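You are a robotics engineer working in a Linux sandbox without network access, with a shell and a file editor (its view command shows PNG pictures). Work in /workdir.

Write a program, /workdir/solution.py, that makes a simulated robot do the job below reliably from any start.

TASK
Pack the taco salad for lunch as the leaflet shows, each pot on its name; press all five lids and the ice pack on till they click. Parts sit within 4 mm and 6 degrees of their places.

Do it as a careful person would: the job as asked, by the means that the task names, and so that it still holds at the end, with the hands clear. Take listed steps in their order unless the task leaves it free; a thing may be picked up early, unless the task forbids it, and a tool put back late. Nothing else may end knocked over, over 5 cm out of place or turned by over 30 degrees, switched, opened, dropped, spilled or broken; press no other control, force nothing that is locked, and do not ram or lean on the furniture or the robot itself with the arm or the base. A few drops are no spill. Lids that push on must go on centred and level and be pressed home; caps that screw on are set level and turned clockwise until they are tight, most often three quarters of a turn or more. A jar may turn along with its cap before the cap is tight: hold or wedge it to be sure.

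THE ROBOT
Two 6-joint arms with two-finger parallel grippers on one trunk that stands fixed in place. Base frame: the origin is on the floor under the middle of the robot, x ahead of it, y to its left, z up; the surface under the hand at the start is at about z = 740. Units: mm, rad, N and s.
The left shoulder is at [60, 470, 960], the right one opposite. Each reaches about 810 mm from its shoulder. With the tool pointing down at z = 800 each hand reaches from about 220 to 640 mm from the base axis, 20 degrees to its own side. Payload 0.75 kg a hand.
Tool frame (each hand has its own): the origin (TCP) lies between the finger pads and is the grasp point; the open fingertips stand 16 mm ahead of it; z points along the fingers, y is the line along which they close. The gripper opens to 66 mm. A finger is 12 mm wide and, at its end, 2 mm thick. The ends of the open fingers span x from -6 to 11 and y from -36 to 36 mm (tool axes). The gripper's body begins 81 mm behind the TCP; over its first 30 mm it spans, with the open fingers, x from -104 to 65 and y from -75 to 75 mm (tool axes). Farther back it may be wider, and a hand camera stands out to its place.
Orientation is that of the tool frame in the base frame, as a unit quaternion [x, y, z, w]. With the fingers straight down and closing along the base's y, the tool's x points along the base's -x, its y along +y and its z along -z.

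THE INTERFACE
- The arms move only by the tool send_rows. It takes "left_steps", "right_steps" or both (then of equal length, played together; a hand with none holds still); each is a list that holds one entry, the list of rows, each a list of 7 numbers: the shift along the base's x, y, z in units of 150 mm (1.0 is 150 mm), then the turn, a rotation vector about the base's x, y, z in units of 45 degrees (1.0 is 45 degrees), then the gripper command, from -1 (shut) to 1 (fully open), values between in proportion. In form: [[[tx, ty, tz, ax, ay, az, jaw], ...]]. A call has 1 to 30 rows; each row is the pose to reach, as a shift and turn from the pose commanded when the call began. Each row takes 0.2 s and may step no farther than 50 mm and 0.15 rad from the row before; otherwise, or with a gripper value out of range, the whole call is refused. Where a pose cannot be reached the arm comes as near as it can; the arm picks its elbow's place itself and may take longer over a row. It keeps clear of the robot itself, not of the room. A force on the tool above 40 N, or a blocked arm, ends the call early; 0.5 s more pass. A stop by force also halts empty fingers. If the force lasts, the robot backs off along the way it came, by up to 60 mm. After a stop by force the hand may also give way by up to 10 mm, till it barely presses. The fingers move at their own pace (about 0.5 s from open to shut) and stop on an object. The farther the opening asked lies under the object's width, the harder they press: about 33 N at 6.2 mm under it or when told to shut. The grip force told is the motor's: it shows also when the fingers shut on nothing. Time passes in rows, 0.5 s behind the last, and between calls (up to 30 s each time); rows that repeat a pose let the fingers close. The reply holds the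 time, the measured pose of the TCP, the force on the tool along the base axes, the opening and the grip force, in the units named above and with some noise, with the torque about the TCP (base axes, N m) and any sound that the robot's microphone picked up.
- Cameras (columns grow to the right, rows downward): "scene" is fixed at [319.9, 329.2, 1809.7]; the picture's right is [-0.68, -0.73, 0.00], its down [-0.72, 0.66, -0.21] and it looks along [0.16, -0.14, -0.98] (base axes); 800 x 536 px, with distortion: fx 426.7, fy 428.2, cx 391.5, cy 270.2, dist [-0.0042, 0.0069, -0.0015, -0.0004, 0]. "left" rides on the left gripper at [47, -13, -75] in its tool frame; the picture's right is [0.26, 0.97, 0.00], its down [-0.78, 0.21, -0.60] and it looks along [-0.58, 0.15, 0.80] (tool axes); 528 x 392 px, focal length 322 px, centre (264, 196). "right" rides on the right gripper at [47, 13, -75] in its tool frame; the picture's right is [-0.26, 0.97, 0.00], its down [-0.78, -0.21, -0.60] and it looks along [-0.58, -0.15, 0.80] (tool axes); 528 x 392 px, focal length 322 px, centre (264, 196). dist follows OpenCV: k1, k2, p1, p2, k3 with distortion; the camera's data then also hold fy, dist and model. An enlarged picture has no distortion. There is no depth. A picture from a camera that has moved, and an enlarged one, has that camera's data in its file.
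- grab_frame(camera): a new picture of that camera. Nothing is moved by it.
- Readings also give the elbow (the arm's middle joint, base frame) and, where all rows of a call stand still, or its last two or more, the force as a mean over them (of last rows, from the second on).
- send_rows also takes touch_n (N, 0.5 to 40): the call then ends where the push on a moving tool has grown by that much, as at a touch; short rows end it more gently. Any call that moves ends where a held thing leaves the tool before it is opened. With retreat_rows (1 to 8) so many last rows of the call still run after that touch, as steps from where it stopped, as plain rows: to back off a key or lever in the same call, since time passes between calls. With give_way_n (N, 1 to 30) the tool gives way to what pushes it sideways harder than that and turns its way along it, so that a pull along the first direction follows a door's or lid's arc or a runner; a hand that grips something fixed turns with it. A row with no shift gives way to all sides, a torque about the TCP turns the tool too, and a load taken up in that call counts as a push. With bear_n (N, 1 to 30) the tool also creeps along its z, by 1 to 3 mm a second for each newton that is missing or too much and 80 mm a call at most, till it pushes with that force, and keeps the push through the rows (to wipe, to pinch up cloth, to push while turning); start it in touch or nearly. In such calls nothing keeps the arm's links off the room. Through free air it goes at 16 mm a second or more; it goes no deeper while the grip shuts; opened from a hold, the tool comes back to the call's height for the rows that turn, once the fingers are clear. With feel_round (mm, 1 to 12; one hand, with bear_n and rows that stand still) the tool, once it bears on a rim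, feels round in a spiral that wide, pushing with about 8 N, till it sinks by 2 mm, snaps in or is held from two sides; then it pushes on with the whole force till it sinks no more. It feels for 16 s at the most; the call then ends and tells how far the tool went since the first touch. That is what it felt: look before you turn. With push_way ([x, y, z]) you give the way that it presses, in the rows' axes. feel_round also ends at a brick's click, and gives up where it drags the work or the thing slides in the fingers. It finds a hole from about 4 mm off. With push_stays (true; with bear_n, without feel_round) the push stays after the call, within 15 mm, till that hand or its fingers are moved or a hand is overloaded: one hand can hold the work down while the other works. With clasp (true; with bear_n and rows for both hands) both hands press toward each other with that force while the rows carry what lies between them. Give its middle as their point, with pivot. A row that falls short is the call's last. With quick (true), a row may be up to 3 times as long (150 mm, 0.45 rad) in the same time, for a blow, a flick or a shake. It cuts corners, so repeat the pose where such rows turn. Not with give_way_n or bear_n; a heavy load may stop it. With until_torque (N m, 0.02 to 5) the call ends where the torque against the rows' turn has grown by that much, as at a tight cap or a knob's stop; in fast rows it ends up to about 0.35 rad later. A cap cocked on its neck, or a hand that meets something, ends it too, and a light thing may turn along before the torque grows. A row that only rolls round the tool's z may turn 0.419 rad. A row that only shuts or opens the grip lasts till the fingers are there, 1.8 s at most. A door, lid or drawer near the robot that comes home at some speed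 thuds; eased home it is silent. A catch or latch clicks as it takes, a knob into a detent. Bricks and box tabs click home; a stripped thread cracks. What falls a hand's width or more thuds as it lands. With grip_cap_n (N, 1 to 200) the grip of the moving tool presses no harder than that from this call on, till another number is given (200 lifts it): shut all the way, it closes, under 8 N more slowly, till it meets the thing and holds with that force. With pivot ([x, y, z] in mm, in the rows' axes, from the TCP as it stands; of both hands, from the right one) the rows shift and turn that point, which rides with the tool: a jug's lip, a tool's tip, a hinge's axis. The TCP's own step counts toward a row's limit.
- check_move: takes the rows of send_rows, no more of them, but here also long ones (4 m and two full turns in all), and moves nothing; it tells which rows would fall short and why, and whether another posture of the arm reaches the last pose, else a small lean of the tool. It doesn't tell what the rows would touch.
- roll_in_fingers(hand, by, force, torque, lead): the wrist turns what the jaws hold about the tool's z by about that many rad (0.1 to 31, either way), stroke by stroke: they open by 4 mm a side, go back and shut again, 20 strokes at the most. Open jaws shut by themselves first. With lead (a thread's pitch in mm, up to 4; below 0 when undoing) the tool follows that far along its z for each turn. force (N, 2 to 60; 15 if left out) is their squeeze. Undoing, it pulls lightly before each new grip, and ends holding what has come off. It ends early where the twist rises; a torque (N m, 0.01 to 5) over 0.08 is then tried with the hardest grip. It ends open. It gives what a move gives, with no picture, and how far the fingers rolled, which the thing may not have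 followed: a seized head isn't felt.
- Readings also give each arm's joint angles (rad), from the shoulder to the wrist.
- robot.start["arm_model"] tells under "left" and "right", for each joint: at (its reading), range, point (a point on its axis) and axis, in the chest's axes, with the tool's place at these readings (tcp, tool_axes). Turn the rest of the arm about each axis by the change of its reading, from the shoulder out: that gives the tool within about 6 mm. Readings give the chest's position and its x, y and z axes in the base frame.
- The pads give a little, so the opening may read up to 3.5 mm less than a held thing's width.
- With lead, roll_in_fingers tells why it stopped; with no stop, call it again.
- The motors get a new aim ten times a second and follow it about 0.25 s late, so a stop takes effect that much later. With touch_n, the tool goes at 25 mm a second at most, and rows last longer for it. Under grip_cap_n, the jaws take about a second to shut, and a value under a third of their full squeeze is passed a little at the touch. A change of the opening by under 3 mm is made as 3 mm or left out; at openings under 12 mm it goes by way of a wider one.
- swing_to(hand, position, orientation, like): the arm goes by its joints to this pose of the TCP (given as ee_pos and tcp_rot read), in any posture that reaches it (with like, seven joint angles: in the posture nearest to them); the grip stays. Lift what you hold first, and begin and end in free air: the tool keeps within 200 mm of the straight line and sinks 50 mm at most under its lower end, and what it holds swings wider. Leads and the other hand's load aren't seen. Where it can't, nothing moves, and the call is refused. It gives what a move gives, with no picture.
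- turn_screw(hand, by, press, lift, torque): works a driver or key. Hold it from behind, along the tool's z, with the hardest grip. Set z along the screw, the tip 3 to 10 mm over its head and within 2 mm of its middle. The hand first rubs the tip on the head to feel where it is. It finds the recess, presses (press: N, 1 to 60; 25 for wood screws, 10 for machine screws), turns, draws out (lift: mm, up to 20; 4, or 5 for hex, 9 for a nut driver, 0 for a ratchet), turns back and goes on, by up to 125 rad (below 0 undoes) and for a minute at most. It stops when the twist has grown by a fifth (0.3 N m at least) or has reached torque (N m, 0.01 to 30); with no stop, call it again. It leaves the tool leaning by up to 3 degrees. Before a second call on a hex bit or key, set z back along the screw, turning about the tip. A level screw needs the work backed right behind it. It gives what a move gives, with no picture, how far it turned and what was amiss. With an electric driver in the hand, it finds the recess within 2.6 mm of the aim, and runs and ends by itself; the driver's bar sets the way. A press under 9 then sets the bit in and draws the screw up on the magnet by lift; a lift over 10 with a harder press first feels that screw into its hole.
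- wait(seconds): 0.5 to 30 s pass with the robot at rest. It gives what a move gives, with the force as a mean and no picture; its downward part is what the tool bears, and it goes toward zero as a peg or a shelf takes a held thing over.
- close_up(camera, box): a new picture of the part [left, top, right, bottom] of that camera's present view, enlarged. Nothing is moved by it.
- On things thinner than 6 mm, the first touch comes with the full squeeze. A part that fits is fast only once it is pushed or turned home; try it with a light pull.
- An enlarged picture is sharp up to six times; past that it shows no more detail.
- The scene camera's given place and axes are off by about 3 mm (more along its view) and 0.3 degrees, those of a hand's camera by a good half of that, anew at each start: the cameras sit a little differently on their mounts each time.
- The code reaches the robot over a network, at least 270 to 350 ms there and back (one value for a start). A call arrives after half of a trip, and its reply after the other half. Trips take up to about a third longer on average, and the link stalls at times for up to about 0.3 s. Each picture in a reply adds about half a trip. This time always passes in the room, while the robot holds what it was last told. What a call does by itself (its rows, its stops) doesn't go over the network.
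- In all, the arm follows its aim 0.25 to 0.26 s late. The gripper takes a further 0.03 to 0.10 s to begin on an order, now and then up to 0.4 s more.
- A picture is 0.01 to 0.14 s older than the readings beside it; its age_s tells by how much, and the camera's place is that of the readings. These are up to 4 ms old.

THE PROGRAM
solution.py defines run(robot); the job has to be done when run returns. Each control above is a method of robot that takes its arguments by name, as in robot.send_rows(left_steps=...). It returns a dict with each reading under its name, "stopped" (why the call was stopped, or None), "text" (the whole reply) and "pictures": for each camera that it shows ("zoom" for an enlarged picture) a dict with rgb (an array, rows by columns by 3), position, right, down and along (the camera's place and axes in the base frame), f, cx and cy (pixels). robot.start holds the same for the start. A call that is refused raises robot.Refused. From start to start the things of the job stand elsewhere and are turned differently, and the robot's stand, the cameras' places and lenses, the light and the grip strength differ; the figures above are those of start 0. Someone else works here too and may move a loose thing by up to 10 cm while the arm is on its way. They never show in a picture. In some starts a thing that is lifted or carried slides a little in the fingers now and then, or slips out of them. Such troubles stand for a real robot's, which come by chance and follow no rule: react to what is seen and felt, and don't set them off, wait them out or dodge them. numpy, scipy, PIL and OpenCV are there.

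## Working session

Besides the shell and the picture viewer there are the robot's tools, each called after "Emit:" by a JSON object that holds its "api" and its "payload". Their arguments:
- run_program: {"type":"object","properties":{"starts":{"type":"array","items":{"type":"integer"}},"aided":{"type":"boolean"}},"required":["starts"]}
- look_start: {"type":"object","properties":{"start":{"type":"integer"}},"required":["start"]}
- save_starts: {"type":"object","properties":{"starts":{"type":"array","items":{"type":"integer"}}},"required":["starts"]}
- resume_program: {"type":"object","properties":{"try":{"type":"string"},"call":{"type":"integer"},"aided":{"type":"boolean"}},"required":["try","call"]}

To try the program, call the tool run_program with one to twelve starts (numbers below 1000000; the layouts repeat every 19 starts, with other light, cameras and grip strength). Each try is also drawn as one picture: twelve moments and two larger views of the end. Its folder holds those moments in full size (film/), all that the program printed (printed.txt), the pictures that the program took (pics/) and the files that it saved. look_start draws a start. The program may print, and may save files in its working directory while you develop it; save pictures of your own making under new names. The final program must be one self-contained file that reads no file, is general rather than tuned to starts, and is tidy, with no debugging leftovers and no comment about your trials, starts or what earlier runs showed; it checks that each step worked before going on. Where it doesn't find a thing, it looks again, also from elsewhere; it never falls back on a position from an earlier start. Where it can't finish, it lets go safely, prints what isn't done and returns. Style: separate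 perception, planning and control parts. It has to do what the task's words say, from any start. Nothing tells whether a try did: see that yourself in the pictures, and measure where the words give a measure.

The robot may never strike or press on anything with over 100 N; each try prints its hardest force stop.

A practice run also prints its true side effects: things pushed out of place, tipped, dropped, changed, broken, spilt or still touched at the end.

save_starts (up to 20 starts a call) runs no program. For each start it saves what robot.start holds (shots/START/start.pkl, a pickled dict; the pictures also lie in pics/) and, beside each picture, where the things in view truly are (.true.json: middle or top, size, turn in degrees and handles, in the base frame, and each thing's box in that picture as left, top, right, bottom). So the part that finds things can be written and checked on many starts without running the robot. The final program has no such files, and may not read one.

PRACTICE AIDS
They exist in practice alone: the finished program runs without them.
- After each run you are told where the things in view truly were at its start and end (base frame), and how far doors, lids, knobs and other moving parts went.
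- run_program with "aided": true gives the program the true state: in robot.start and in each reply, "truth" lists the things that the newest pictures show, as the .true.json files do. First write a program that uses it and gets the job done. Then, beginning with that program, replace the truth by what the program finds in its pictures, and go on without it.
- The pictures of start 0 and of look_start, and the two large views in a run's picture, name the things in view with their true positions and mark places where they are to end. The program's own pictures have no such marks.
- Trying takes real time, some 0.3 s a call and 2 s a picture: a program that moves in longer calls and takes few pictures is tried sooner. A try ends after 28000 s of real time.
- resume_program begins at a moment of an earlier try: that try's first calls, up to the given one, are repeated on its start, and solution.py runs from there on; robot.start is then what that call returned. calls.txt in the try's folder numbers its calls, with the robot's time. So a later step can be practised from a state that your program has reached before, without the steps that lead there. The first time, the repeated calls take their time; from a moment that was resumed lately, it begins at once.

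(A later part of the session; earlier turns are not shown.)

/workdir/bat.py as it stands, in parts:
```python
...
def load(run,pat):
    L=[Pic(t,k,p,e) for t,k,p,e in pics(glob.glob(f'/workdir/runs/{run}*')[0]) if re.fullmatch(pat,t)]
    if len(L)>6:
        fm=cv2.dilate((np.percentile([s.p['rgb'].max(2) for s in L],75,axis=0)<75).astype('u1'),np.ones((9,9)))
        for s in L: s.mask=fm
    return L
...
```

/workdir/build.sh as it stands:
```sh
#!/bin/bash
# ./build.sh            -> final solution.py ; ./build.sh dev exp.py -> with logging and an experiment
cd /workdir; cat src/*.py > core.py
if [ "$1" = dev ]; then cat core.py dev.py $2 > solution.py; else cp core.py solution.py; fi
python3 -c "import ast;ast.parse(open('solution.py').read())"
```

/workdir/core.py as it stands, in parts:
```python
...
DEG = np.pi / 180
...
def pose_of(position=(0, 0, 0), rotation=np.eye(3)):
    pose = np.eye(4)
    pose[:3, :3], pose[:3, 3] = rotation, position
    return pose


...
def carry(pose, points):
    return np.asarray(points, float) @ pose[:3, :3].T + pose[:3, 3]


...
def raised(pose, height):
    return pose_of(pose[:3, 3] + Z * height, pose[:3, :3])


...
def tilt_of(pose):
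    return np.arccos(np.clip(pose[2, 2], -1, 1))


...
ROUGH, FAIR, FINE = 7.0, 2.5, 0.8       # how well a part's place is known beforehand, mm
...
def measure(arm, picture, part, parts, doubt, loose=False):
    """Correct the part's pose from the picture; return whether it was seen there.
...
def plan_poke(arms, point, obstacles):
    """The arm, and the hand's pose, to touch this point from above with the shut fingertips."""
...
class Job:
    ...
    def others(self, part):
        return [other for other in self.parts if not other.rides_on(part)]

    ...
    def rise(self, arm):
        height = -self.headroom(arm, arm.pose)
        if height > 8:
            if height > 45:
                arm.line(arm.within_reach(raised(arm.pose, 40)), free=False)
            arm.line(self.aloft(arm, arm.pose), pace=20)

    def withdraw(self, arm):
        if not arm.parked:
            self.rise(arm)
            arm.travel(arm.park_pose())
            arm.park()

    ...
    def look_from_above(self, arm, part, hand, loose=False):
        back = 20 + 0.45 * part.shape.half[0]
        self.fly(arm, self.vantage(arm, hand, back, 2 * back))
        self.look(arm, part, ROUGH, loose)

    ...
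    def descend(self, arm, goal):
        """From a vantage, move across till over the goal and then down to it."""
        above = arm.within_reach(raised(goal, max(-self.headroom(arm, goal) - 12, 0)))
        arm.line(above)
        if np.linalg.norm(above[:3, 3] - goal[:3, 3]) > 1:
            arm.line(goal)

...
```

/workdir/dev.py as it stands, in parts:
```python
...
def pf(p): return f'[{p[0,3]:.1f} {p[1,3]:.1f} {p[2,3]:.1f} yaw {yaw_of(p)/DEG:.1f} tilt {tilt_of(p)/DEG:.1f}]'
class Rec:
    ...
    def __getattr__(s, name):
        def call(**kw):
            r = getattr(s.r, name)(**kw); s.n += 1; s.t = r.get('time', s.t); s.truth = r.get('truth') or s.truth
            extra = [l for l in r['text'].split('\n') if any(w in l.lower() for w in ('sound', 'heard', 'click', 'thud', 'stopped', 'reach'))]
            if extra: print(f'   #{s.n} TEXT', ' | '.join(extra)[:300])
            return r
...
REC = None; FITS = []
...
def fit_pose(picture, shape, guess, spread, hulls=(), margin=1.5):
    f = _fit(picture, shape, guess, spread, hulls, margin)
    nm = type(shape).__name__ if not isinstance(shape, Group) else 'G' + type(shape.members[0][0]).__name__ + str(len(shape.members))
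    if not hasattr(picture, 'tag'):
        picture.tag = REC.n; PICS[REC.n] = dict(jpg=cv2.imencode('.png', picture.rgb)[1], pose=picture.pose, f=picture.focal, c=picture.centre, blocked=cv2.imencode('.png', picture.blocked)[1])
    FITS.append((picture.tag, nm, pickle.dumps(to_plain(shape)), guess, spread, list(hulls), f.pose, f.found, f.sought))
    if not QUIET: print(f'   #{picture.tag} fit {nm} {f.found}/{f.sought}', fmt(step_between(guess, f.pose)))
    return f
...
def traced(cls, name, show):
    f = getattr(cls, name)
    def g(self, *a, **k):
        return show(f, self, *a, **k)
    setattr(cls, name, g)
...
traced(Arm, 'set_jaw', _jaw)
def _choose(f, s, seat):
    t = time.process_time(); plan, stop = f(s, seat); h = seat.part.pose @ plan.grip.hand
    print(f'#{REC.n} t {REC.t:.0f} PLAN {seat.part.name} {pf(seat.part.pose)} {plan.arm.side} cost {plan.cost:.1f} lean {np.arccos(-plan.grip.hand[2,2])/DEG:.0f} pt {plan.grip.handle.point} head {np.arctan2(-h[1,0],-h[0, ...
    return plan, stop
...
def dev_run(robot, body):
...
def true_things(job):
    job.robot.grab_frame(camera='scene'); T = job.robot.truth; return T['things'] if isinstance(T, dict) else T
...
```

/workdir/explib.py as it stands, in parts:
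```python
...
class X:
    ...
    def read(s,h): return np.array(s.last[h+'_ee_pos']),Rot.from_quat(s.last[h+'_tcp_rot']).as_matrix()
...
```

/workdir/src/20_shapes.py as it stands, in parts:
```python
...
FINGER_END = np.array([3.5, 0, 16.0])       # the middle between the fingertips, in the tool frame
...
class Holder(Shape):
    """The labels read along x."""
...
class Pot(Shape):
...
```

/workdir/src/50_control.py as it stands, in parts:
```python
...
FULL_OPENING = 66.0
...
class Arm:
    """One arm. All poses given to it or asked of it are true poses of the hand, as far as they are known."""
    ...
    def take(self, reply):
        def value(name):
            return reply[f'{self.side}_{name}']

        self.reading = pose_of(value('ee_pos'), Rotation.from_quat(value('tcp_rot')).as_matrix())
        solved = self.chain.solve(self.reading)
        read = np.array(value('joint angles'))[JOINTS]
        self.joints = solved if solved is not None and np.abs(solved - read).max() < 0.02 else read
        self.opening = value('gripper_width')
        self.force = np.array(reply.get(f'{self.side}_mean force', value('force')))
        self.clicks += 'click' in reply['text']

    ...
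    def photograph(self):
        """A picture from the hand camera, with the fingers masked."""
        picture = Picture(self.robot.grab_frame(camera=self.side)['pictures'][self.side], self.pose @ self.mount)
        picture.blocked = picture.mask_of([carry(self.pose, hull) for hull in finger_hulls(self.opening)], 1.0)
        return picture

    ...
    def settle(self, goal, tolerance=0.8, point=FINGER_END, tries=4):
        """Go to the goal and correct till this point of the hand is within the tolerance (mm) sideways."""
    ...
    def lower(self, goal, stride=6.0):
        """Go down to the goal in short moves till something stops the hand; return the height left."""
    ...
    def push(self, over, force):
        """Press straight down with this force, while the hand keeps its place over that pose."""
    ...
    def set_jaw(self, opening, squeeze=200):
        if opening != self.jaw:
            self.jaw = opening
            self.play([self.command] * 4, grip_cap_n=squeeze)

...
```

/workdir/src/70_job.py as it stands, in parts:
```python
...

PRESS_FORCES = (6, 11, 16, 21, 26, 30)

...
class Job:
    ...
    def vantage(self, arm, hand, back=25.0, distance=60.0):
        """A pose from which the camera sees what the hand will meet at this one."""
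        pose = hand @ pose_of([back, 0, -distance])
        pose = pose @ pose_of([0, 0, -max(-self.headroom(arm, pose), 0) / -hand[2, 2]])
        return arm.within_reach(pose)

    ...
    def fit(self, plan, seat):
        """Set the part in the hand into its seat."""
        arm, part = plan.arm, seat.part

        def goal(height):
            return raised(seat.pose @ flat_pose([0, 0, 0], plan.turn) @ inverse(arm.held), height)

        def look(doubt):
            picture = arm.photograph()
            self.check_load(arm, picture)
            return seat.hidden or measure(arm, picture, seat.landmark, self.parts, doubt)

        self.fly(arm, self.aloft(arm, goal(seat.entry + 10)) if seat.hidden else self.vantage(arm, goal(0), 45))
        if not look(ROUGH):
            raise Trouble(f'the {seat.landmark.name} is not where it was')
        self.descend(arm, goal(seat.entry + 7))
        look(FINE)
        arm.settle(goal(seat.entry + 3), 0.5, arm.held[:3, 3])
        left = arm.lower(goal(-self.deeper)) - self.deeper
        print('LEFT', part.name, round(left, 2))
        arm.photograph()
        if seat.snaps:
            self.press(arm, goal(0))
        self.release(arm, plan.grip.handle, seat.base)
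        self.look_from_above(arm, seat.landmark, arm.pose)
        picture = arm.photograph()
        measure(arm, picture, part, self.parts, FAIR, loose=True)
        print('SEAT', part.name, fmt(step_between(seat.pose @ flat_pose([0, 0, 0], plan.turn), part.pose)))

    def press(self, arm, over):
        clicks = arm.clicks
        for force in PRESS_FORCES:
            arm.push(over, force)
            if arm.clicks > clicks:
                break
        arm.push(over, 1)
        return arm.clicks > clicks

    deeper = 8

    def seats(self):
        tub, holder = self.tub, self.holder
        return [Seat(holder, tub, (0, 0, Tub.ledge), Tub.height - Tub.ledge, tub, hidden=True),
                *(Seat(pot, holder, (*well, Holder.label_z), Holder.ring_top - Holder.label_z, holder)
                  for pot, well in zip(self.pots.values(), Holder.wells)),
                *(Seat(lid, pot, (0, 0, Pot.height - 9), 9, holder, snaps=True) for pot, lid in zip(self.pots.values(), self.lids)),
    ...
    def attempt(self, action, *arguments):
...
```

```bash
cd /workdir && grep -n "" runs/012_start16/printed.txt | sed -n '/PLAN mince/,$p' | cut -d: -f2- | grep -v " set z" | cut -c1-150 | head -215 | awk '/ low z/{buf[n++]=$0; next} {for(i=(n>3?n-3:0);i<n;i++)print buf[i]; n=0; print}'
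```

```text
#86 t 190 PLAN mince pot [273.0 201.0 745.0 yaw 22.0 tilt 0.0] left cost 0.2 lean 0 pt (0, 0, 34) head -68 stop False cpu 0.2
   #88 fit Pot 42/95 [-6.3  -2.98 -1.13 -0.02 -0.02  0.  ]
   #88 fit Pot 97/97 [  5.1   -2.8    0.52   3.37 -17.14   0.  ]
#88 t 195 PLAN mince pot [278.1 198.2 745.5 yaw 22.0 tilt 17.5] left cost 1.9 lean 0 pt (0, 0, 34) head 7 stop False cpu 0.2
   #91 fit Pot 67/99 [  0.76  -3.08 -10.41  -0.02  -0.06  -0.  ]
   #91 fit Pot 92/95 [-3.05 -3.98  1.75  0.29 -0.7   0.  ]
   #94 fit Pot 38/86 [-0.75  1.33 -9.34  0.02  0.    0.  ]
   #94 fit Pot 77/77 [-0.88  0.05 -0.44 -0.21  0.62 -0.  ]
  #98 l low z 798.8 err [-0.39 -0.1   0.71 -0.08  0.03 -0.15] F [ 0.6 -1.1  0.1]
  #99 l low z 789.4 err [-0.48  0.31  0.62  0.06  0.04 -0.09] F [-0.2  0.  -1.1]
  #100 l low z 789.1 err [-0.18 -0.19  1.16  0.03  0.04  0.13] F [ 0.4  0.1 -0.2]
  #101 l shut -> 45.2
   #103 fit Pot 70/71 [-0.57 -0.01 -0.04  0.47 -0.07  0.  ]
  #104 l low z 859.9 err [-0.14  1.13  2.12 -0.02  0.04 -0.1 ] F [-0.2  1.4 -1.5]
   #107 fit Pot 65/71 [ 0.05 -0.04  0.01  0.01 -0.22  0.  ]
   #107 fit GHolder1 47/48 [-0.24  2.02 -0.08  0.08  0.04  0.03]
   #110 fit Pot 71/71 [-0.12  0.07  0.04  0.09  0.08  0.  ]
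   #110 fit GHolder1 16/18 [-0.69  0.44  0.35  0.08 -0.01 -0.14]
  #114 l low z 826.3 err [-0.15  0.19  2.5  -0.14 -0.03 -0.04] F [-0.7  0.9  0.8]
  #115 l low z 821.9 err [ 0.05 -0.1   1.6  -0.24 -0.16 -0.01] F [-2.4  3.3  0.1]
  #116 l low z 818.9 err [ 0.55 -0.7   3.   -0.24 -0.16 -0.  ] F [-3.3  4.1 -0.2]
LEFT mince pot 1.35
  #119 l low z 857.9 err [-0.97 -0.75 -1.03 -0.18 -0.04 -0.31] F [ 0.4  0.1 -1. ]
   #123 fit GHolder2 166/175 [ 0.9  -1.28 -0.42 -0.2  -0.18 -0.28]
   #124 fit GPot1 72/74 [-0.88  0.36  0.43  0.01 -0.05 -0.  ]
   #124 fit GPot1 74/74 [ 1.31  0.38  0.12  0.49 -3.    0.  ]
SEAT mince pot [-0.21 -0.52  1.78  0.21  0.13 -0.  ]
CHECKPOINT 124
#124 t 262 PLAN beans pot [281.0 337.0 747.0 yaw -16.0 tilt 0.0] left cost 2.2 lean 18 pt (0, 0, 34) head 14 stop False cpu 0.5
   #126 fit Pot 97/99 [-1.77 -6.29  1.59  0.12 -0.2   0.  ]
   #126 fit Pot 97/99 [-1.65 -6.2   1.67  0.34 -0.54  0.  ]
   #129 fit Pot 79/79 [-3.17 -1.31 -0.1   0.09 -0.05 -0.  ]
   #129 fit Pot 79/79 [-3.13 -1.26 -0.12  0.06  0.1  -0.  ]
  #132 l low z 794.6 err [ 0.62  1.14 -0.26  0.01  0.07  0.21] F [ 1.  -1.7 -0.3]
  #133 l low z 792.5 err [ 0.54  0.15  0.14 -0.05 -0.38  0.31] F [ 0.8 -1.2  0.2]
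  #134 l shut -> 45.2
   #136 fit Pot 65/70 [-1.21 -0.59 -0.24  0.07 -0.1   0.  ]
  #137 l low z 859.7 err [-0.96  0.2   0.67 -0.1   0.15 -0.14] F [-1.1  2.  -0.9]
   #140 fit Pot 68/71 [-0.06  0.06  0.03 -0.02  0.07 -0.  ]
   #140 fit GHolder2 94/103 [-3.26 -1.62  2.02 -0.16  0.07  0.07]
   #143 fit Pot 66/71 [-0.05  0.05  0.08  0.02 -0.   -0.  ]
   #143 fit GHolder2 13/14 [ 0.13 -0.31  0.3  -0.01 -0.01 -0.15]
  #148 l low z 826.6 err [-0.17  0.34  0.5   0.02 -0.12  0.06] F [-2.2  5.  -0.5]
  #149 l low z 820.8 err [ 0.03 -0.85  0.2  -0.22 -0.17 -0.09] F [ 0.2 -0.7  0.5]
  #150 l low z 820.8 err [ 0.63 -1.45  6.   -0.51 -0.31 -0.25] F [-2.5  4.4  2.7]
LEFT beans pot 0.72
  #153 l low z 857.6 err [-2.79  0.65 -3.02  0.14  0.27 -0.04] F [-0.4  1.1 -1.9]
   #157 fit GHolder3 181/181 [ 2.39 -0.56 -0.39 -0.08 -0.17 -0.07]
   #158 fit GPot1 74/74 [-0.81  0.76  0.57 -0.02 -0.05 -0.  ]
   #158 fit GPot1 74/74 [-0.14  0.3   0.1   0.29 -0.14  0.  ]
SEAT beans pot [ 0.05 -1.07  1.27  0.06  0.11 -0.25]
CHECKPOINT 158
#158 t 326 PLAN tomato pot [354.0 331.0 747.0 yaw -69.0 tilt 0.0] left cost 0.1 lean 0 pt (0, 0, 34) head -24 stop False cpu 0.2
   #160 fit Pot 95/95 [ 0.18 -0.71  0.38  0.09 -0.13  0.  ]
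   #160 fit Pot 95/95 [ 0.27 -0.6   0.43  0.31 -0.36  0.  ]
   #163 fit Pot 89/89 [-1.08 -0.92  0.28  0.12 -0.05 -0.  ]
   #163 fit Pot 89/89 [-1.05 -0.83  0.27  0.21  0.06  0.  ]
  #166 l low z 790.6 err [ 1.05  0.81 -0.78  0.1   0.19 -0.19] F [ 1.  -0.5  0. ]
  #167 l low z 790.6 err [ 1.76  0.12  0.96 -0.11 -0.23 -0.18] F [ 2.7 -2.3  1.3]
  #169 l shut -> 45.5
   #171 fit Pot 70/70 [ 0.41  1.34 -0.05  0.23 -0.15 -0.  ]
  #172 l low z 854.5 err [-0.05 -1.24  0.14 -0.12 -0.03  0.02] F [ 2.  -0.3 -1.5]
   #175 fit Pot 57/70 [ 0.03 -0.13  0.07 -0.23  0.04  0.  ]
   #175 fit GHolder3 123/130 [ 1.04  1.66 -1.98  0.04 -0.16  0.17]
   #178 fit Pot 70/70 [-0.17  0.17  0.14  0.23  0.1  -0.  ]
   #178 fit GHolder3 87/103 [ 0.28 -0.04 -0.13  0.06 -0.17 -0.02]
  #183 l low z 817.5 err [ 0.45 -0.48 -1.   -0.11 -0.06  0.01] F [ 0.7 -0.9 -0.4]
  #184 l low z 815.7 err [ 0.85 -0.98  4.2  -0.55 -0.42  0.04] F [-0.5  3.4  4.3]
LEFT tomato pot 1.34
  #187 l low z 855.6 err [-1.58  1.15  0.07  0.02 -0.02 -0.06] F [-0.1  0.1 -1.5]
   #191 fit GHolder4 288/314 [ 0.98 -1.   -0.18 -0.09 -0.23 -0.05]
   #192 fit GPot1 74/74 [-0.87  0.61  1.13  0.   -0.04  0.  ]
   #192 fit GPot1 74/74 [-0.19  0.4   0.82  0.44 -0.22  0.  ]
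SEAT tomato pot [ 0.28 -0.75  2.44  0.1   0.19  0.04]
CHECKPOINT 192
#192 t 389 PLAN cheese pot [421.0 216.0 747.0 yaw -130.0 tilt 0.0] left cost 1.2 lean 18 pt (0, 0, 34) head -40 stop False cpu 0.4
   #194 fit Pot 97/99 [-2.1  -3.22  1.26 -0.02 -0.1   0.  ]
   #194 fit Pot 97/99 [-2.03 -3.23  1.3  -0.07 -0.3   0.  ]
   #197 fit Pot 82/82 [-0.55 -0.23  0.24  0.1  -0.05  0.  ]
   #197 fit Pot 82/82 [-0.52 -0.19  0.24  0.21 -0.   -0.  ]
  #203 l low z 794.2 err [-0.62  0.07 -0.88  0.18  0.14 -0.41] F [-0.1  0.9 -0.1]
  #204 l low z 790.2 err [-0.73  0.17 -2.14 -0.08  0.27  0.18] F [-0.5  0.8  0.3]
  #205 l shut -> 45.4
   #207 fit Pot 73/73 [ 0.29  0.31 -0.06 -0.04 -0.04  0.  ]
  #208 l low z 856.0 err [ 0.24 -0.24  1.65 -0.07  0.07  0.01] F [ 1.5 -1.1 -0.2]
   #211 fit Pot 67/72 [-0.   -0.01 -0.02 -0.07 -0.1   0.  ]
   #211 fit GHolder4 72/85 [-0.93  2.17 -2.72 -0.04 -0.11 -0.01]
   #214 fit Pot 70/72 [ 0.05  0.05  0.04  0.02 -0.   -0.  ]
   #214 fit GHolder4 32/34 [-0.98 -0.52  1.04 -0.13  0.09  0.31]
  #219 l low z 818.9 err [ 0.29 -0.72 -1.39  0.11  0.02  0.17] F [-0.1  0.5 -0.2]
  #220 l low z 814.4 err [-0.61 -0.62  1.5   0.09  0.13  0.29] F [-0.9  1.9  2.4]
  #221 l low z 814.2 err [-0.01 -1.32  5.8  -0.16  0.18  0.46] F [-3.6  7.4  4.8]
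LEFT cheese pot 0.43
  #224 l low z 852.3 err [ 0.84 -1.34 -0.83  0.08 -0.04  0.16] F [ 1.1 -2.  -1.4]
   #228 fit GHolder5 186/192 [-0.47  0.28 -0.64 -0.09 -0.07  0.7 ]
   #229 fit GPot1 74/74 [ 0.1   0.34  0.17  0.01  0.06 -0.  ]
   #229 fit GPot1 74/74 [-0.55  0.09 -0.19  0.23  0.73  0.  ]
SEAT cheese pot [-0.02 -1.1   0.59  0.09  0.13  0.46]
CHECKPOINT 229
#229 t 459 PLAN pot lid [395.0 -116.0 747.0 yaw -87.0 tilt 0.0] right cost 3.2 lean 24 pt (0, 0, 7) head 48 stop False cpu 0.5
   #234 fit PotLid 80/81 [-1.51 -0.4  -5.53  0.05  0.06 -0.  ]
   #234 fit PotLid 80/81 [-1.67 -0.4  -5.41  0.46  0.55  0.  ]
   #237 fit PotLid 57/59 [-1.52  1.34 -1.04  0.17  0.1   0.  ]
   #237 fit PotLid 57/59 [-1.5   1.44 -1.11  0.59  0.28  0.  ]
  #241 r low z 776.7 err [-1.91  0.55 -0.11 -0.32  0.25 -0.14] F [-1.3 -1.7  0.7]
  #242 r low z 764.4 err [-1.1  -1.09 -2.31 -0.46  0.23  0.05] F [-1.4 -1.1  1.6]
  #243 r low z 759.8 err [ 0.2  -0.69 -0.68 -0.18  0.01 -0.33] F [-1.3 -1.8  0.7]
  #244 r shut -> 52.7
   #246 fit PotLid 58/59 [-0.42 -0.34  0.5  -0.07  0.28  0.  ]
  #247 r low z 821.2 err [ 1.1   1.83 -0.48  0.05 -0.09  0.03] F [-0.6  0.1 -1.3]
   #250 fit PotLid 51/59 [-0.18 -0.3   0.27 -0.05  0.13  0.  ]
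   #250 fit GHolder5 94/106 [ 3.84  1.82 -1.56  0.09 -0.19 -1.67]
   #253 fit PotLid 50/59 [-0.05 -0.12  0.14 -0.26 -0.06 -0.  ]
   #253 fit GHolder5 17/21 [-0.99  1.01  0.32  0.06 -0.04  0.43]
  #258 r low z 831.8 err [ 1.1   1.73  4.4   0.49 -0.09 -0.13] F [-1.2 -1.9  2.1]
LEFT pot lid 8.57
  #260 r push 6 off [-0.9  -1.29  2.48 -0.22  0.36 -0.13] F [ 1.46  3.83  3.97] w 52.7 dq [-0. -6. -2. -2.  3.  1.]
  #261 r push 11 off [-0.7  -0.6   0.77 -0.06  0.15  0.1 ] F [-0.54  0.25 10.31] w 52.7 dq [-1.  9.  7. -0.  2.  6.]
  #262 r push 16 off [-0.5  -0.91 -3.63 -0.41  0.17 -0.1 ] F [-1.47 -2.84 14.18] w 52.7 dq [-1. 10. 21.  6. -1.  1.]
  #263 r push 21 off [ -4.4   -5.77 -23.62  -1.72   1.44  -0.67] F [  0.86   2.4   11.02] w 48.8 dq [-2.  1. 17.  2. -2. -8.]
  #264 r push 26 off [ -2.8   -2.98 -23.93  -0.75   0.47   0.14] F [-3.31 -4.49 29.94] w 48.8 dq [-2. 43. 20.  5. -4.  8.]
  #265 r push 30 off [ -2.6   -2.47 -23.92  -0.39   0.49   0.18] F [-2.81 -3.88 32.42] w 48.8 dq [-1. 53. 20.  3.  6.  9.]
  #266 r push 1 off [ -1.03   1.83 -23.83  -0.07   0.39   0.14] F [-4.31 -6.87  4.2 ] w 48.8 dq [ -2. -20.  23. -11. -23.  10.]
  #268 r low z 833.3 err [-1.48 -0.81 -5.29 -0.32  0.26  0.05] F [-0.3  0.2 -1.5]
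   #272 fit GHolder6 149/245 [ 3.15  6.64  0.5   0.19 -0.26  0.04]
   #273 fit GPotLid1 41/55 [ 3.29 -0.6   9.81 -0.01  0.03 -0.  ]
   #273 fit GPotLid1 41/56 [ 2.29 -0.23  5.1  -3.93  7.   -0.04]
SEAT pot lid [  2.16   1.25 -14.02  -0.41   0.16   0.14]
CHECKPOINT 273
#273 t 545 PLAN pot lid [399.0 -188.0 747.0 yaw -87.0 tilt 0.0] right cost 3.9 lean 18 pt (0, 0, 7) head 33 stop False cpu 0.8
   #275 fit PotLid 78/79 [ 1.61 -0.95 -3.56  0.03  0.03  0.  ]
   #275 fit PotLid 78/79 [ 1.52 -0.93 -3.5   0.33  0.25  0.  ]
   #278 fit PotLid 71/71 [-2.17  1.49 -1.06  0.15  0.01  0.  ]
   #278 fit PotLid 70/71 [-2.14  1.59 -1.17  0.52  0.07  0.  ]
  #282 r low z 764.4 err [-0.02  0.33  0.3   0.14  0.09 -0.01] F [ 0.8  0.9 -0.2]
  #283 r low z 762.3 err [ 0.28 -0.28  0.06  0.25 -0.35  0.07] F [ 1.2  1.4  1. ]
  #284 r shut -> 52.4
   #286 fit PotLid 58/60 [-0.16 -1.65  0.46  0.04  0.43  0.  ]
  #287 r low z 827.2 err [-1.47 -0.59 -0.37 -0.13  0.14  0.18] F [-1.1 -0.4 -0.8]
   #291 fit PotLid 45/60 [-0.3   0.08  0.19  0.25 -0.3   0.  ]
   #291 fit PotLid 45/60 [-0.35  0.16  0.28  0.34 -0.22  0.  ]
   #291 fit GHolder6 65/97 [ 4.15 -3.51  6.67 -0.1  -0.2  -1.79]
   #294 fit PotLid 42/60 [ 0.05  0.06  0.03  0.08  0.1  -0.  ]
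   #294 fit PotLid 43/60 [ 0.03  0.08  0.05  0.1   0.13 -0.  ]
   #294 fit GHolder6 8/44 [-0.11  1.8  -0.3  -0.12 -0.1   0.23]
  #299 r low z 839.5 err [ 0.11  0.27  0.8   0.23 -0.21 -0.19] F [ 2.8  6.5  0.8]
  #300 r low z 838.0 err [ 0.61  0.36  4.5   0.31 -0.36 -0.28] F [-3.7 -6.2  1.8]
LEFT pot lid 8.01
  #302 r push 6 off [ 0.21  0.06  6.11  0.32 -0.12 -0.43] F [ 1.93  2.77  5.35] w 52.4 dq [  1.   8. -18.   3.  11.  -8.]
  #303 r push 11 off [ 0.41 -0.24  5.41  0.32 -0.14 -0.59] F [-1.25 -2.56 10.67] w 52.2 dq [  1.  17. -12.   8.   7.  -9.]
  #304 r push 16 off [ 0.61 -0.44  5.31  0.28 -0.24 -0.58] F [-0.25 -1.11 15.34] w 52.2 dq [  1.  26.  -9.  14.   5. -10.]
  #305 r push 21 off [ 0.62 -0.54  5.21  0.28 -0.24 -0.59] F [  1.18   2.31  20.73] w 52.2 dq [  1.  35.  -6.  18.   5. -10.]
  #306 r push 26 off [ -4.41  -5.03 -18.21  -1.4    1.48  -0.61] F [ 0.67 -0.31 10.19] w 48.8 dq [  1.   8. -13.  11.  10. -10.]
  #307 r push 30 off [ -4.63  -1.64 -23.4   -0.52   0.89  -0.72] F [-5.86 -8.36 25.6 ] w 47.9 dq [ -2.  38.   8.  14. -14.  -8.]
  #308 r push 1 off [ -3.74   0.06 -23.3   -0.32   0.34  -0.26] F [-4.71 -6.89  8.17] w 47.9 dq [ -5.  -2. -13.  -4.  -8.  -4.]
  #310 r low z 841.3 err [-2.34 -0.43 -4.8  -0.37  0.22 -0.07] F [ 4.5  9.3 -0.9]
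   #314 fit GHolder7 58/151 [ 2.55  4.42  0.14 -0.09 -0.01  2.86]
the holder is not where it was
#318 t 634 PLAN pot lid [387.7 -14.5 786.5 yaw -163.6 tilt 0.5] left cost 2.4 lean 24 pt (0, 0, 7) head -43 stop False cpu 1.1
   #321 fit GPotLid1 15/52 [  3.27 -12.76   4.23   0.01  -0.    -0.  ]
   #321 fit GPotLid1 20/53 [ -1.18 -16.53   8.12 -10.86   3.16   0.11]
the pot lid is not where it was
#326 t 653 PLAN pot lid [387.7 -14.5 786.5 yaw -163.6 tilt 0.5] left cost 2.4 lean 24 pt (0, 0, 7) head -43 stop False cpu 1.0
   #329 fit GPotLid1 14/52 [  2.48 -13.16   4.84   0.01   0.    -0.  ]
   #329 fit GPotLid1 23/52 [ 5.08 -8.15  3.81 11.37 -8.91 -0.27]
the pot lid is not where it was
Traceback (most recent call last):
  File "solution.py", line 1655, in dev_run
    try: body(job)
         ~~~~^^^^^
  File "solution.py", line 1571, in run
    self.pack()
    ~~~~~~~~~^^
  File "solution.py", line 1576, in pack
    self.attempt(self.bring, seat)
    ~~~~~~~~~~~~^^^^^^^^^^^^^^^^^^
  File "solution.py", line 1616, in g
    return show(f, self, *a, **k)
  File "solution.py", line 1645, in _attempt
    _P(open(f'ck{REC.n}.pkl', 'wb')).dump(s); print(f'CHECKPOINT {REC.n}'); return f(s, *a)
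                                                                                   ~^^^^^^^
  File "solution.py", line 1561, in attempt
    raise Trouble('no')
<run_path>.Trouble: no
calls 334 sim 672.7 real 538
left friction [[-2.75 -3.07  9.55  1.02 -2.2  -6.41]
 [ 2.43 13.03  5.6   1.79  3.31  2.5 ]]
right friction [[-7.5  -3.42  6.51  3.75 -1.14 -7.82]
 [ 2.31 14.22  1.23  2.91  1.19  2.1 ]]
```

```bash
cd /workdir && ./r v.py 012 250 253 272 291 294 314 raw=1; grep -i -n "text" runs/012_start16/printed.txt | head; sed -n 255,268p runs/012_start16/calls.txt; ls runs/012_start16/pics | tail -30 | grep png | tr '\n' ' '
```

```text
255 515.8 s send_rows
256 517.6 s send_rows
257 519.4 s send_rows
258 521.4 s send_rows
259 521.7 s grab_frame
260 523.4 s send_rows
261 525.0 s send_rows
262 526.6 s send_rows
263 528.7 s send_rows
264 530.3 s send_rows
265 531.9 s send_rows
266 533.7 s send_rows
267 535.5 s send_rows
268 537.7 s send_rows
300_right.png 314_right.png 315_right.png 317_right.png 320_right.png 328_right.png 334_right.png 337_right.png 344_right.png 358_right.png 362_scene.png 365_left.png 370_scene.png 373_left.png 378_scene.png 
```

View /workdir/tmp/sheet.png

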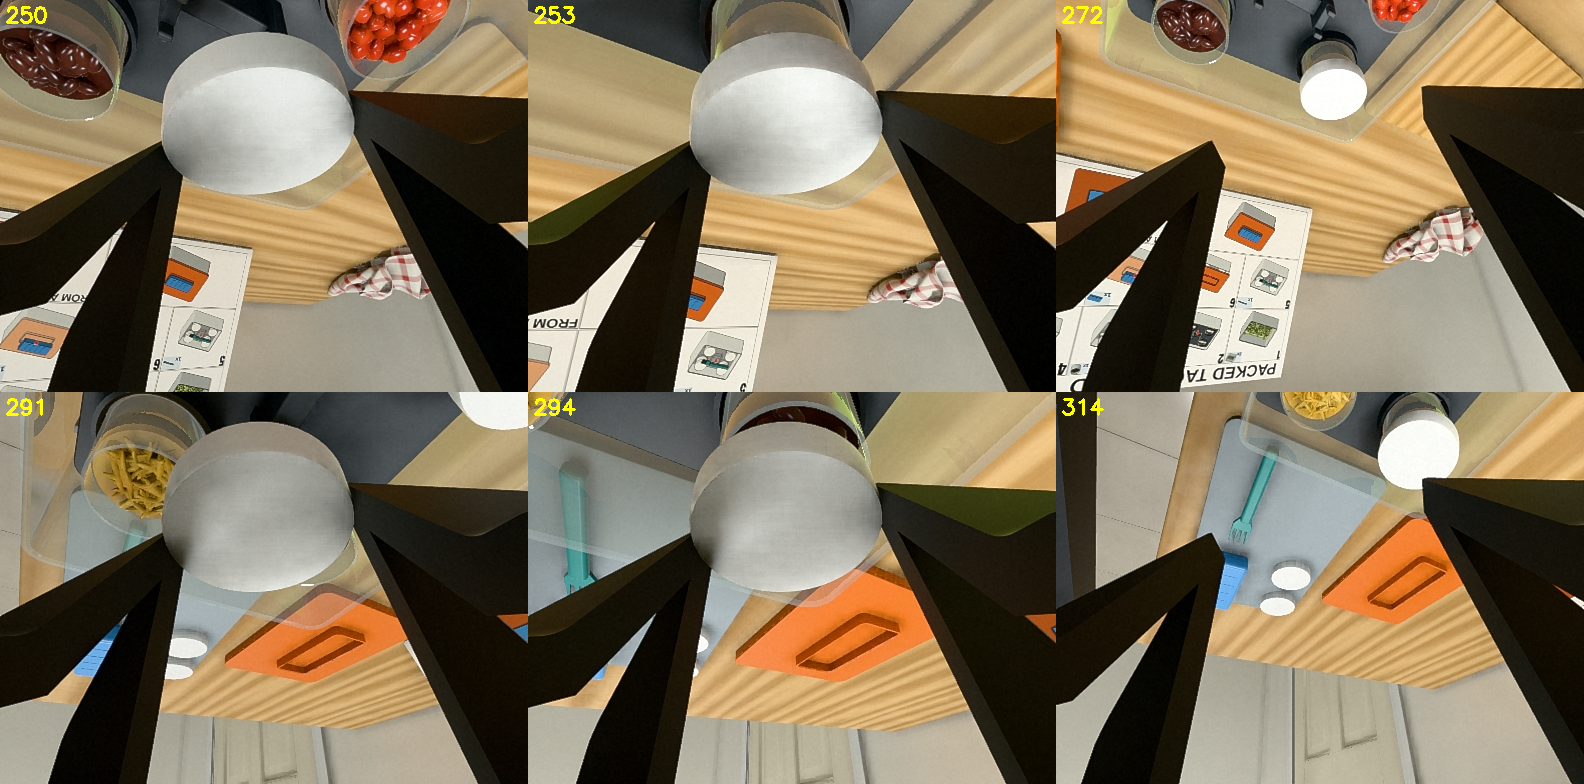

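```bash
cd /workdir && cat > exp2.py <<'EOF'
Job.survey = truth_survey
RESUME = ('012', 273)
def tr(job, name):
    print('TRUE', [(t['name'], t['centre'], t['tilt'], t['foot_top_z']) for t in true_things(job) if t['name'] in name and t['centre'][2] > 780])
def body(job):
    lid, pot = job.lids[0], job.pots['mince']
    lid.local = pose_of([0, 0, Pot.height - 8])
    for p, w in zip(job.pots.values(), Holder.wells): p.local = pose_of([*w, Holder.label_z])
    arm, hand = plan_poke(job.arms, carry(lid.pose, [0, 0, 12]), job.others(lid))
    print(arm.side, tilt_of(hand @ np.diag([1, -1, -1, 1.])) / DEG)
    job.look_from_above(arm, job.holder, hand)
    tr(job, ['pot lid', 'mince pot', 'pot holder'])
    job.descend(arm, raised(hand, 30))
    pic = arm.photograph(); measure(arm, pic, job.holder, job.parts, FAIR); measure(arm, pic, lid, job.parts, FAIR, True); print(pf(lid.local))
    arm.set_jaw(0)
    hand[:3, 3] = carry(lid.pose, [0, 0, 12]) - hand[:3, :3] @ FINGER_END
    arm.settle(raised(hand, 6), 0.8)
    print(arm.lower(raised(hand, -3), 4))
    for f in (4, 7, 10, 13, 16, 19, 22, 25, 28):
        arm.push(hand, f)
        if f == 4 or 'click' in REC.last['text']: print(REC.last['text'])
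    arm.push(hand, 1); job.rise(arm); arm.set_jaw(66)
    job.look_from_above(arm, job.holder, hand)
    measure(arm, arm.photograph(), lid, job.parts, FAIR, True); print(pf(lid.local))
    job.withdraw(arm)
    tr(job, ['pot lid', 'mince pot', 'pot holder'])
def run(robot): dev_run(robot, body)
EOF
sed -i "s/r = getattr(s.r, name)(\*\*kw); s.n += 1;/r = s.last = getattr(s.r, name)(**kw); s.n += 1;/" dev.py
./build.sh dev exp2.py
```

```text
(no output)
```

Emit:
{"api": "resume_program", "payload": {"try": "012_start16", "call": 273, "aided": true}}

```text
start 16: the program ran to its end; ended at 606 s after 31 calls; force stops 0; side effects: none; picture: runs/013_start16/film.png
truly, at the start (base frame, mm): salad tub middle [470.0, 52.0, 785.0], turned -89.0 degrees; pot holder middle [554.0, 283.0, 759.0], turned -88.0 degrees; mince pot middle [273.0, 201.0, 766.0], turned 22.0 degrees; bean pot middle [281.0, 337.0, 768.0], turned -16.0 degrees; tomato pot middle [354.0, 331.0, 768.0], turned -69.0 degrees; cheese pot middle [421.0, 216.0, 768.0], turned -130.0 degrees; travel fork middle [312.0, -163.0, 752.0], turned -87.0 degrees; pot lid middle [395.0, -116.0, 753.0], turned -87.0 degrees; pot lid middle [399.0, -188.0, 753.0], turned -87.0 degrees; pot lid middle [403.0, -260.0, 753.0], turned -87.0 degrees; pot lid middle [416.0, -335.0, 753.0], turned -66.0 degrees; tub lid middle [562.0, -204.0, 751.0], turned -93.0 degrees; ice pack middle [321.0, -309.0, 758.0], turned -87.0 degrees; prep board middle [356.0, -227.0, 743.0], turned -87.0 degrees; prep board middle [360.0, 300.0, 743.0], turned -90.0 degrees
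truly, at the end (base frame, mm): salad tub middle [341.0, 43.0, 785.0], turned -89.0 degrees; pot holder middle [341.0, 44.0, 793.0], turned -89.0 degrees; mince pot middle [381.0, 101.0, 798.0], turned 19.0 degrees; bean pot middle [383.0, -9.0, 798.0], turned -75.0 degrees; tomato pot middle [298.0, 98.0, 798.0], turned -74.0 degrees; cheese pot middle [300.0, -11.0, 798.0], turned 138.0 degrees; travel fork middle [313.0, -163.0, 752.0], turned -87.0 degrees; pot lid middle [381.0, 101.0, 816.0], turned -89.0 degrees; pot lid middle [399.0, -188.0, 753.0], turned -87.0 degrees; pot lid middle [404.0, -260.0, 753.0], turned -87.0 degrees; pot lid middle [416.0, -335.0, 753.0], turned -67.0 degrees; tub lid middle [562.0, -204.0, 751.0], turned -93.0 degrees; ice pack middle [321.0, -309.0, 758.0], turned -87.0 degrees; prep board middle [360.0, 300.0, 743.0], turned -90.0 degrees; prep board middle [357.0, -226.0, 743.0], turned -87.0 degrees
 0.906, 0.007, 0.027]
left_force: [1.0, -2.6, 8.6]
left_mean force: [1.5, -1.46, 9.46]
left_wrist_torque: [-0.02, -0.02, -0.01]
left_gripper_width: 0.0
left_grip_force: 25.9
left_joint angles: [0.878, 0.616, 0.0, 1.417, -0.04, 1.066, 0.026]
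left_elbow: [202.0, 298.9, 1170.1]
right_ee_pos: [273.6, -500.1, 1026.9]
right_tcp_rot: [-0.002, 1.0, -0.001, -0.009]
right_force: [1.3, 0.2, 0.2]
right_mean force: [0.93, 0.43, 0.23]
right_wrist_torque: [-0.03, 0.02, 0.01]
right_gripper_width: 63.7
right_grip_force: 0.0
right_joint angles: [-0.134, -0.459, 0.0, 2.126, -0.005, 1.492, -0.138]
right_elbow: [-19.0, -459.0, 1255.1]
left joints allow a turn about the tool's z of: [2.967, -2.967]
chest position: [-0.2, -0.0, 960.2]
chest axes: [[1.0, 0.0, 0.0001], [0.0, 1.0, 0.0], [-0.0001, 0.0, 1.0]]
  #288 l push 7 off [-0.2  -0.73  0.58 -0.35 -0.37 -0.06] F [ 1.22 -1.6  10.53] w 0.0 dq [-1.  6.  2.  1.  5.  1.]
  #289 l push 10 off [-0.4  -0.63  0.48 -0.3  -0.26  0.09] F [ 1.78 -1.78 13.74] w 0.0 dq [-1. 10.  6.  1.  2. -1.]
  #290 l push 13 off [-0.7  -0.23  0.38 -0.26 -0.15  0.09] F [ 1.26 -1.41 15.09] w 0.0 dq [-0. 15.  8. -0.  1. -0.]
  #291 l push 16 off [-0.9  -0.13  0.08 -0.35 -0.37  0.05] F [ 3.1  -3.5  17.27] w 0.0 dq [-1. 22.  5.  2.  8. -1.]
   #292 TEXT heard: snap
  #292 l push 19 off [-0.91  0.27 -0.62 -0.3  -0.27  0.05] F [ 1.71 -1.67 18.46] w 0.0 dq [-0. 25.  7.  2.  7. -0.]
  #293 l push 22 off [-1.11  0.57 -0.62 -0.11 -0.1  -0.06] F [-0.04 -0.11 20.57] w 0.0 dq [-0. 29. 14.  2. -1.  2.]
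  #294 l push 25 off [-1.01  0.57 -0.82 -0.15 -0.21 -0.05] F [ 1.6  -2.02 25.1 ] w 0.0 dq [-1. 34. 15.  3.  3.  1.]
  #295 l push 28 off [-1.01  0.67 -0.82 -0.21 -0.05  0.1 ] F [-0.06 -0.3  26.19] w 0.0 dq [  1.  38.  18.   0.   1.   1.]
  #296 l push 1 off [-0.81  0.47 -0.32 -0.11 -0.1  -0.06] F [-1.99  2.14  6.85] w 0.0 dq [-0. -1. -3.  0. -3.  2.]
   #300 fit GHolder6 224/244 [ 0.44 -0.44 -0.65 -0.25 -0.17  0.21]
   #301 fit GPotLid1 72/75 [-0.13  0.27 -0.08  0.02  0.02 -0.  ]
   #301 fit GPotLid1 70/76 [-0.46  0.56  0.57  0.83  0.51 -0.  ]
[-0.3 -0.1 33.5 yaw -0.0 tilt 0.3]
TRUE [('pot holder', [341.0, 44.0, 793.0], 0, [774.0, 812.0]), ('mince pot', [381.0, 101.0, 798.0], 0, [777.0, 819.0]), ('pot lid', [381.0, 101.0, 816.0], 0, [810.0, 822.0])]
calls 304 sim 605.6 real 63
left friction [[ -7.92   2.1    3.83   0.61   0.79 -11.07]
 [  2.51  13.28   6.13   1.87   4.01   2.05]]
right friction [[ 0.35  0.08  6.18  1.31 -1.74 -0.77]
 [ 2.7  13.84  2.01  2.79  1.74  3.23]]
```

```bash
cd /workdir
python3 - <<'EOF'
def sub(path, old, new, count=1):
    s=open(path).read(); assert old in s, (path, old); open(path,'w').write(s.replace(old,new,count))
sub('src/50_control.py',"'click' in reply['text']","any(sound in reply['text'] for sound in ('snap', 'click'))")
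sub('src/70_job.py',"""        if seat.snaps:
            self.press(arm, goal(0))
""","""        if seat.snaps:
            for force in (4, 8):
                arm.push(goal(0), force)
            arm.push(goal(0), 0)
""")
sub('src/70_job.py',"""        self.look_from_above(arm, seat.landmark, arm.pose)
        picture""","""        self.look_from_above(arm, part if seat.hidden else seat.landmark, arm.pose)
        picture""")
sub('src/70_job.py',"""part.pose)))

""","""part.pose)))
        if seat.snaps:
            self.poke(part)

    def poke(self, part):
        top = carry(part.pose, Z * part.shape.height)
        arm, hand = plan_poke(self.arms, top, self.others(part))
        self.look_from_above(arm, part, hand)
        hand[:3, 3] = carry(part.pose, Z * part.shape.height) - hand[:3, :3] @ FINGER_END
        self.descend(arm, raised(hand, 25))
        arm.set_jaw(0)
        arm.settle(raised(hand, 6), 0.8)
        arm.lower(raised(hand, -3), 4)
        print('PRESSED', self.press(arm, hand))
        self.rise(arm)
        arm.set_jaw(FULL_OPENING)

""")
sub('src/70_job.py',"(6, 11, 16, 21, 26, 30)","(8, 13, 17, 21, 25, 28, 31)")
sub('src/70_job.py',"self.vantage(arm, goal(0), 45))","self.vantage(arm, goal(0), 95))")
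sub('dev.py',"blocked=cv2.imencode('.png', picture.blocked)[1])\n    FITS","blocked=cv2.imencode('.png', picture.blocked)[1], state=getattr(picture, 'state', None))\n    FITS")
sub('dev.py',"def _choose(","""def _photo(f, s):
    p = f(s); p.state = dict(side=s.side, joints=s.joints, reading=s.reading, mount=s.mount, opening=s.opening, load=s.load and s.load.name); return p
traced(Arm, 'photograph', _photo)
def _choose(""")
EOF
cat > exp2.py <<'EOF'
Job.survey = truth_survey
RESUME = ('012', 273)
def tr(job, name):
    job.withdraw(job.arms[0]); job.withdraw(job.arms[1])
    print('TRUE', [(t['name'], t['centre'], t['yaw'], t['tilt'], t['foot_top_z']) for t in true_things(job) if t['name'] in name and t['centre'][2] > 780])
def body(job):
    lid, pot = job.lids[0], job.pots['mince']
    lid.local = pose_of([0, 0, Pot.height - 8])
    for p, w in zip(job.pots.values(), Holder.wells): p.local = pose_of([*w, Holder.label_z])
    for seat in job.seats()[-3:]:
        job.attempt(job.bring, seat)
        tr(job, ['travel fork', 'tub lid', 'pot holder', 'salad tub', 'ice pack'])
def run(robot): dev_run(robot, body)
EOF
./build.sh dev exp2.py
cat > pr.sh <<'EOF'
#!/bin/bash
# compact view of a run's prints: ./pr.sh RUN [from-pattern]
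sed -n "/${2:-.}/,\$p" /workdir/runs/$1*/printed.txt | grep -v " set z" | cut -c1-${3:-170} | awk '/ low z/{buf[n++]=$0; next} {for(i=(n>2?n-2:0);i<n;i++)print buf[i]; n=0; print}'
EOF
chmod +x pr.sh
```

```text
(no output)
```

Emit:
{"api": "resume_program", "payload": {"try": "012_start16", "call": 273, "aided": true}}

```text
start 16: the program ran to its end; ended at 904 s after 181 calls; force stops 0; side effects: none; picture: runs/014_start16/film.png
truly, at the start (base frame, mm): salad tub middle [470.0, 52.0, 785.0], turned -89.0 degrees; pot holder middle [554.0, 283.0, 759.0], turned -88.0 degrees; mince pot middle [273.0, 201.0, 766.0], turned 22.0 degrees; bean pot middle [281.0, 337.0, 768.0], turned -16.0 degrees; tomato pot middle [354.0, 331.0, 768.0], turned -69.0 degrees; cheese pot middle [421.0, 216.0, 768.0], turned -130.0 degrees; travel fork middle [312.0, -163.0, 752.0], turned -87.0 degrees; pot lid middle [395.0, -116.0, 753.0], turned -87.0 degrees; pot lid middle [399.0, -188.0, 753.0], turned -87.0 degrees; pot lid middle [403.0, -260.0, 753.0], turned -87.0 degrees; pot lid middle [416.0, -335.0, 753.0], turned -66.0 degrees; tub lid middle [562.0, -204.0, 751.0], turned -93.0 degrees; ice pack middle [321.0, -309.0, 758.0], turned -87.0 degrees; prep board middle [356.0, -227.0, 743.0], turned -87.0 degrees; prep board middle [360.0, 300.0, 743.0], turned -90.0 degrees
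truly, at the end (base frame, mm): pot lid middle [399.0, -188.0, 753.0], turned -87.0 degrees; pot lid middle [404.0, -260.0, 753.0], turned -87.0 degrees; pot lid middle [416.0, -335.0, 753.0], turned -67.0 degrees; tub lid middle [340.0, 44.0, 833.0], turned -90.0 degrees; ice pack middle [340.0, 44.0, 845.0], turned -90.0 degrees; prep board middle [360.0, 300.0, 743.0], turned -90.0 degrees; prep board middle [357.0, -226.0, 743.0], turned -87.0 degrees
 [-0.02 -0.56 -2.74 -0.16  0.21 -0.04] F [ 3.7  6.6 -1.6]
  #417 r set z 864.9 err [ 0.68 -0.56 -1.15 -0.31 -0.11  0.03] F [ 0.3  0.  -1.8]
  #418 r low z 861.6 err [-0.12  0.53  2.7   0.09 -0.02 -0.17] F [-0.2  0.4  3.7]
  #419 r low z 859.2 err [ 0.08  0.63  3.6   0.32 -0.11 -0.22] F [-0.8 -2.2  2.2]
LEFT ice pack 6.15
  #421 r push 4 off [ 0.08  0.43  6.15  0.32 -0.11 -0.22] F [ 1.4   2.24  8.57] w 45.2 dq [ 0. -1. -3. -0.  7. -1.]
  #422 r push 8 off [-0.02  0.33  6.15  0.32 -0.11 -0.22] F [ 0.04 -0.05  7.98] w 45.2 dq [ 0.  6. -0. -1.  8. -1.]
  #423 r push 0 off [-0.02  0.43  6.05  0.32 -0.11 -0.22] F [-1.5  -2.65  2.42] w 45.2 dq [ 0. -8. -8.  0.  6. -1.]
   #428 fit TubLid 117/142 [ 1.73  0.38  1.14 -0.06  0.09  0.02]
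   #429 fit GIcePack1 90/90 [-0.08 -1.17  1.04  0.13  0.   -0.12]
   #429 fit GIcePack1 90/90 [ 0.04 -0.41  0.04  0.84 -0.15 -0.07]
SEAT ice pack [-0.04 -0.59  7.1   0.19 -0.09 -0.34]
   #435 fit GIcePack1 90/90 [-3.01  0.13  1.7   0.1   0.02  0.56]
  #437 l shut -> 0.0
  #438 l set z 882.5 err [-0.45 -0.56  0.8  -0.03  0.09  0.23] F [ 0.  -0.5  0. ]
  #439 l set z 878.1 err [-0.27  1.85 -3.59  0.11  0.12 -0.31] F [ 1.  -1.6 -0.8]
  #440 l set z 879.0 err [-0.47  2.05 -2.69  0.28  0.16  0.19] F [ 2.1 -2.2 -2.3]
  #441 l set z 880.2 err [-0.27  1.74 -1.5   0.11  0.13 -0.16] F [-0.9  0.3 -2.4]
  #442 l low z 880.1 err [ 0.24 -1.05  3.89 -0.22 -0.21 -0.16] F [-2.1  3.4  0.2]
  #443 l push 8 off [-0.47  0.75 -0.39  0.23  0.32 -0.31] F [-0.22  0.05  1.06] w 0.0 dq [ 1. -6. -3.  0.  4.  6.]
  #444 l push 13 off [-0.17  1.15 -1.39  0.13  0.38 -0.3 ] F [-0.55  1.   12.81] w 0.0 dq [ 2.  7.  5. -1. -4.  8.]
  #445 l push 17 off [ 0.13  1.25 -1.89  0.19  0.47 -0.21] F [-1.73  3.74 15.02] w 0.0 dq [ 3. 12. 13. -2. -8.  8.]
  #446 l push 21 off [ 0.43  1.45 -2.49  0.19  0.47 -0.14] F [-1.11  2.51 17.89] w 0.0 dq [ 4. 18. 16. -2. -7.  8.]
   #447 TEXT heard: snap
  #447 l push 25 off [-0.87  2.05 -6.29  0.26  0.56 -0.27] F [ 0.23 -0.65 17.98] w 0.0 dq [ 3. 23. 10. -2.  1.  9.]
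  #448 l push 1 off [-0.77  1.75 -6.19  0.26  0.56 -0.28] F [-2.06  3.17  4.11] w 0.0 dq [  3.  -9.  -5.  -4. -10.   9.]
PRESSED True
TRUE [('tub lid', [340.0, 44.0, 833.0], -90.0, 0, [821.0, 844.0]), ('ice pack', [340.0, 44.0, 845.0], -90.0, 0, [833.0, 856.0])]
calls 454 sim 903.4 real 240
left friction [[-0.03 -2.61  7.48 -1.15  1.51 -1.89]
 [ 2.42 13.54  4.62  2.03  3.03  2.07]]
right friction [[-1.57  0.29  8.31  0.66 -2.2  -0.75]
 [ 2.79 12.9   5.36  1.77  1.72  2.16]]
```

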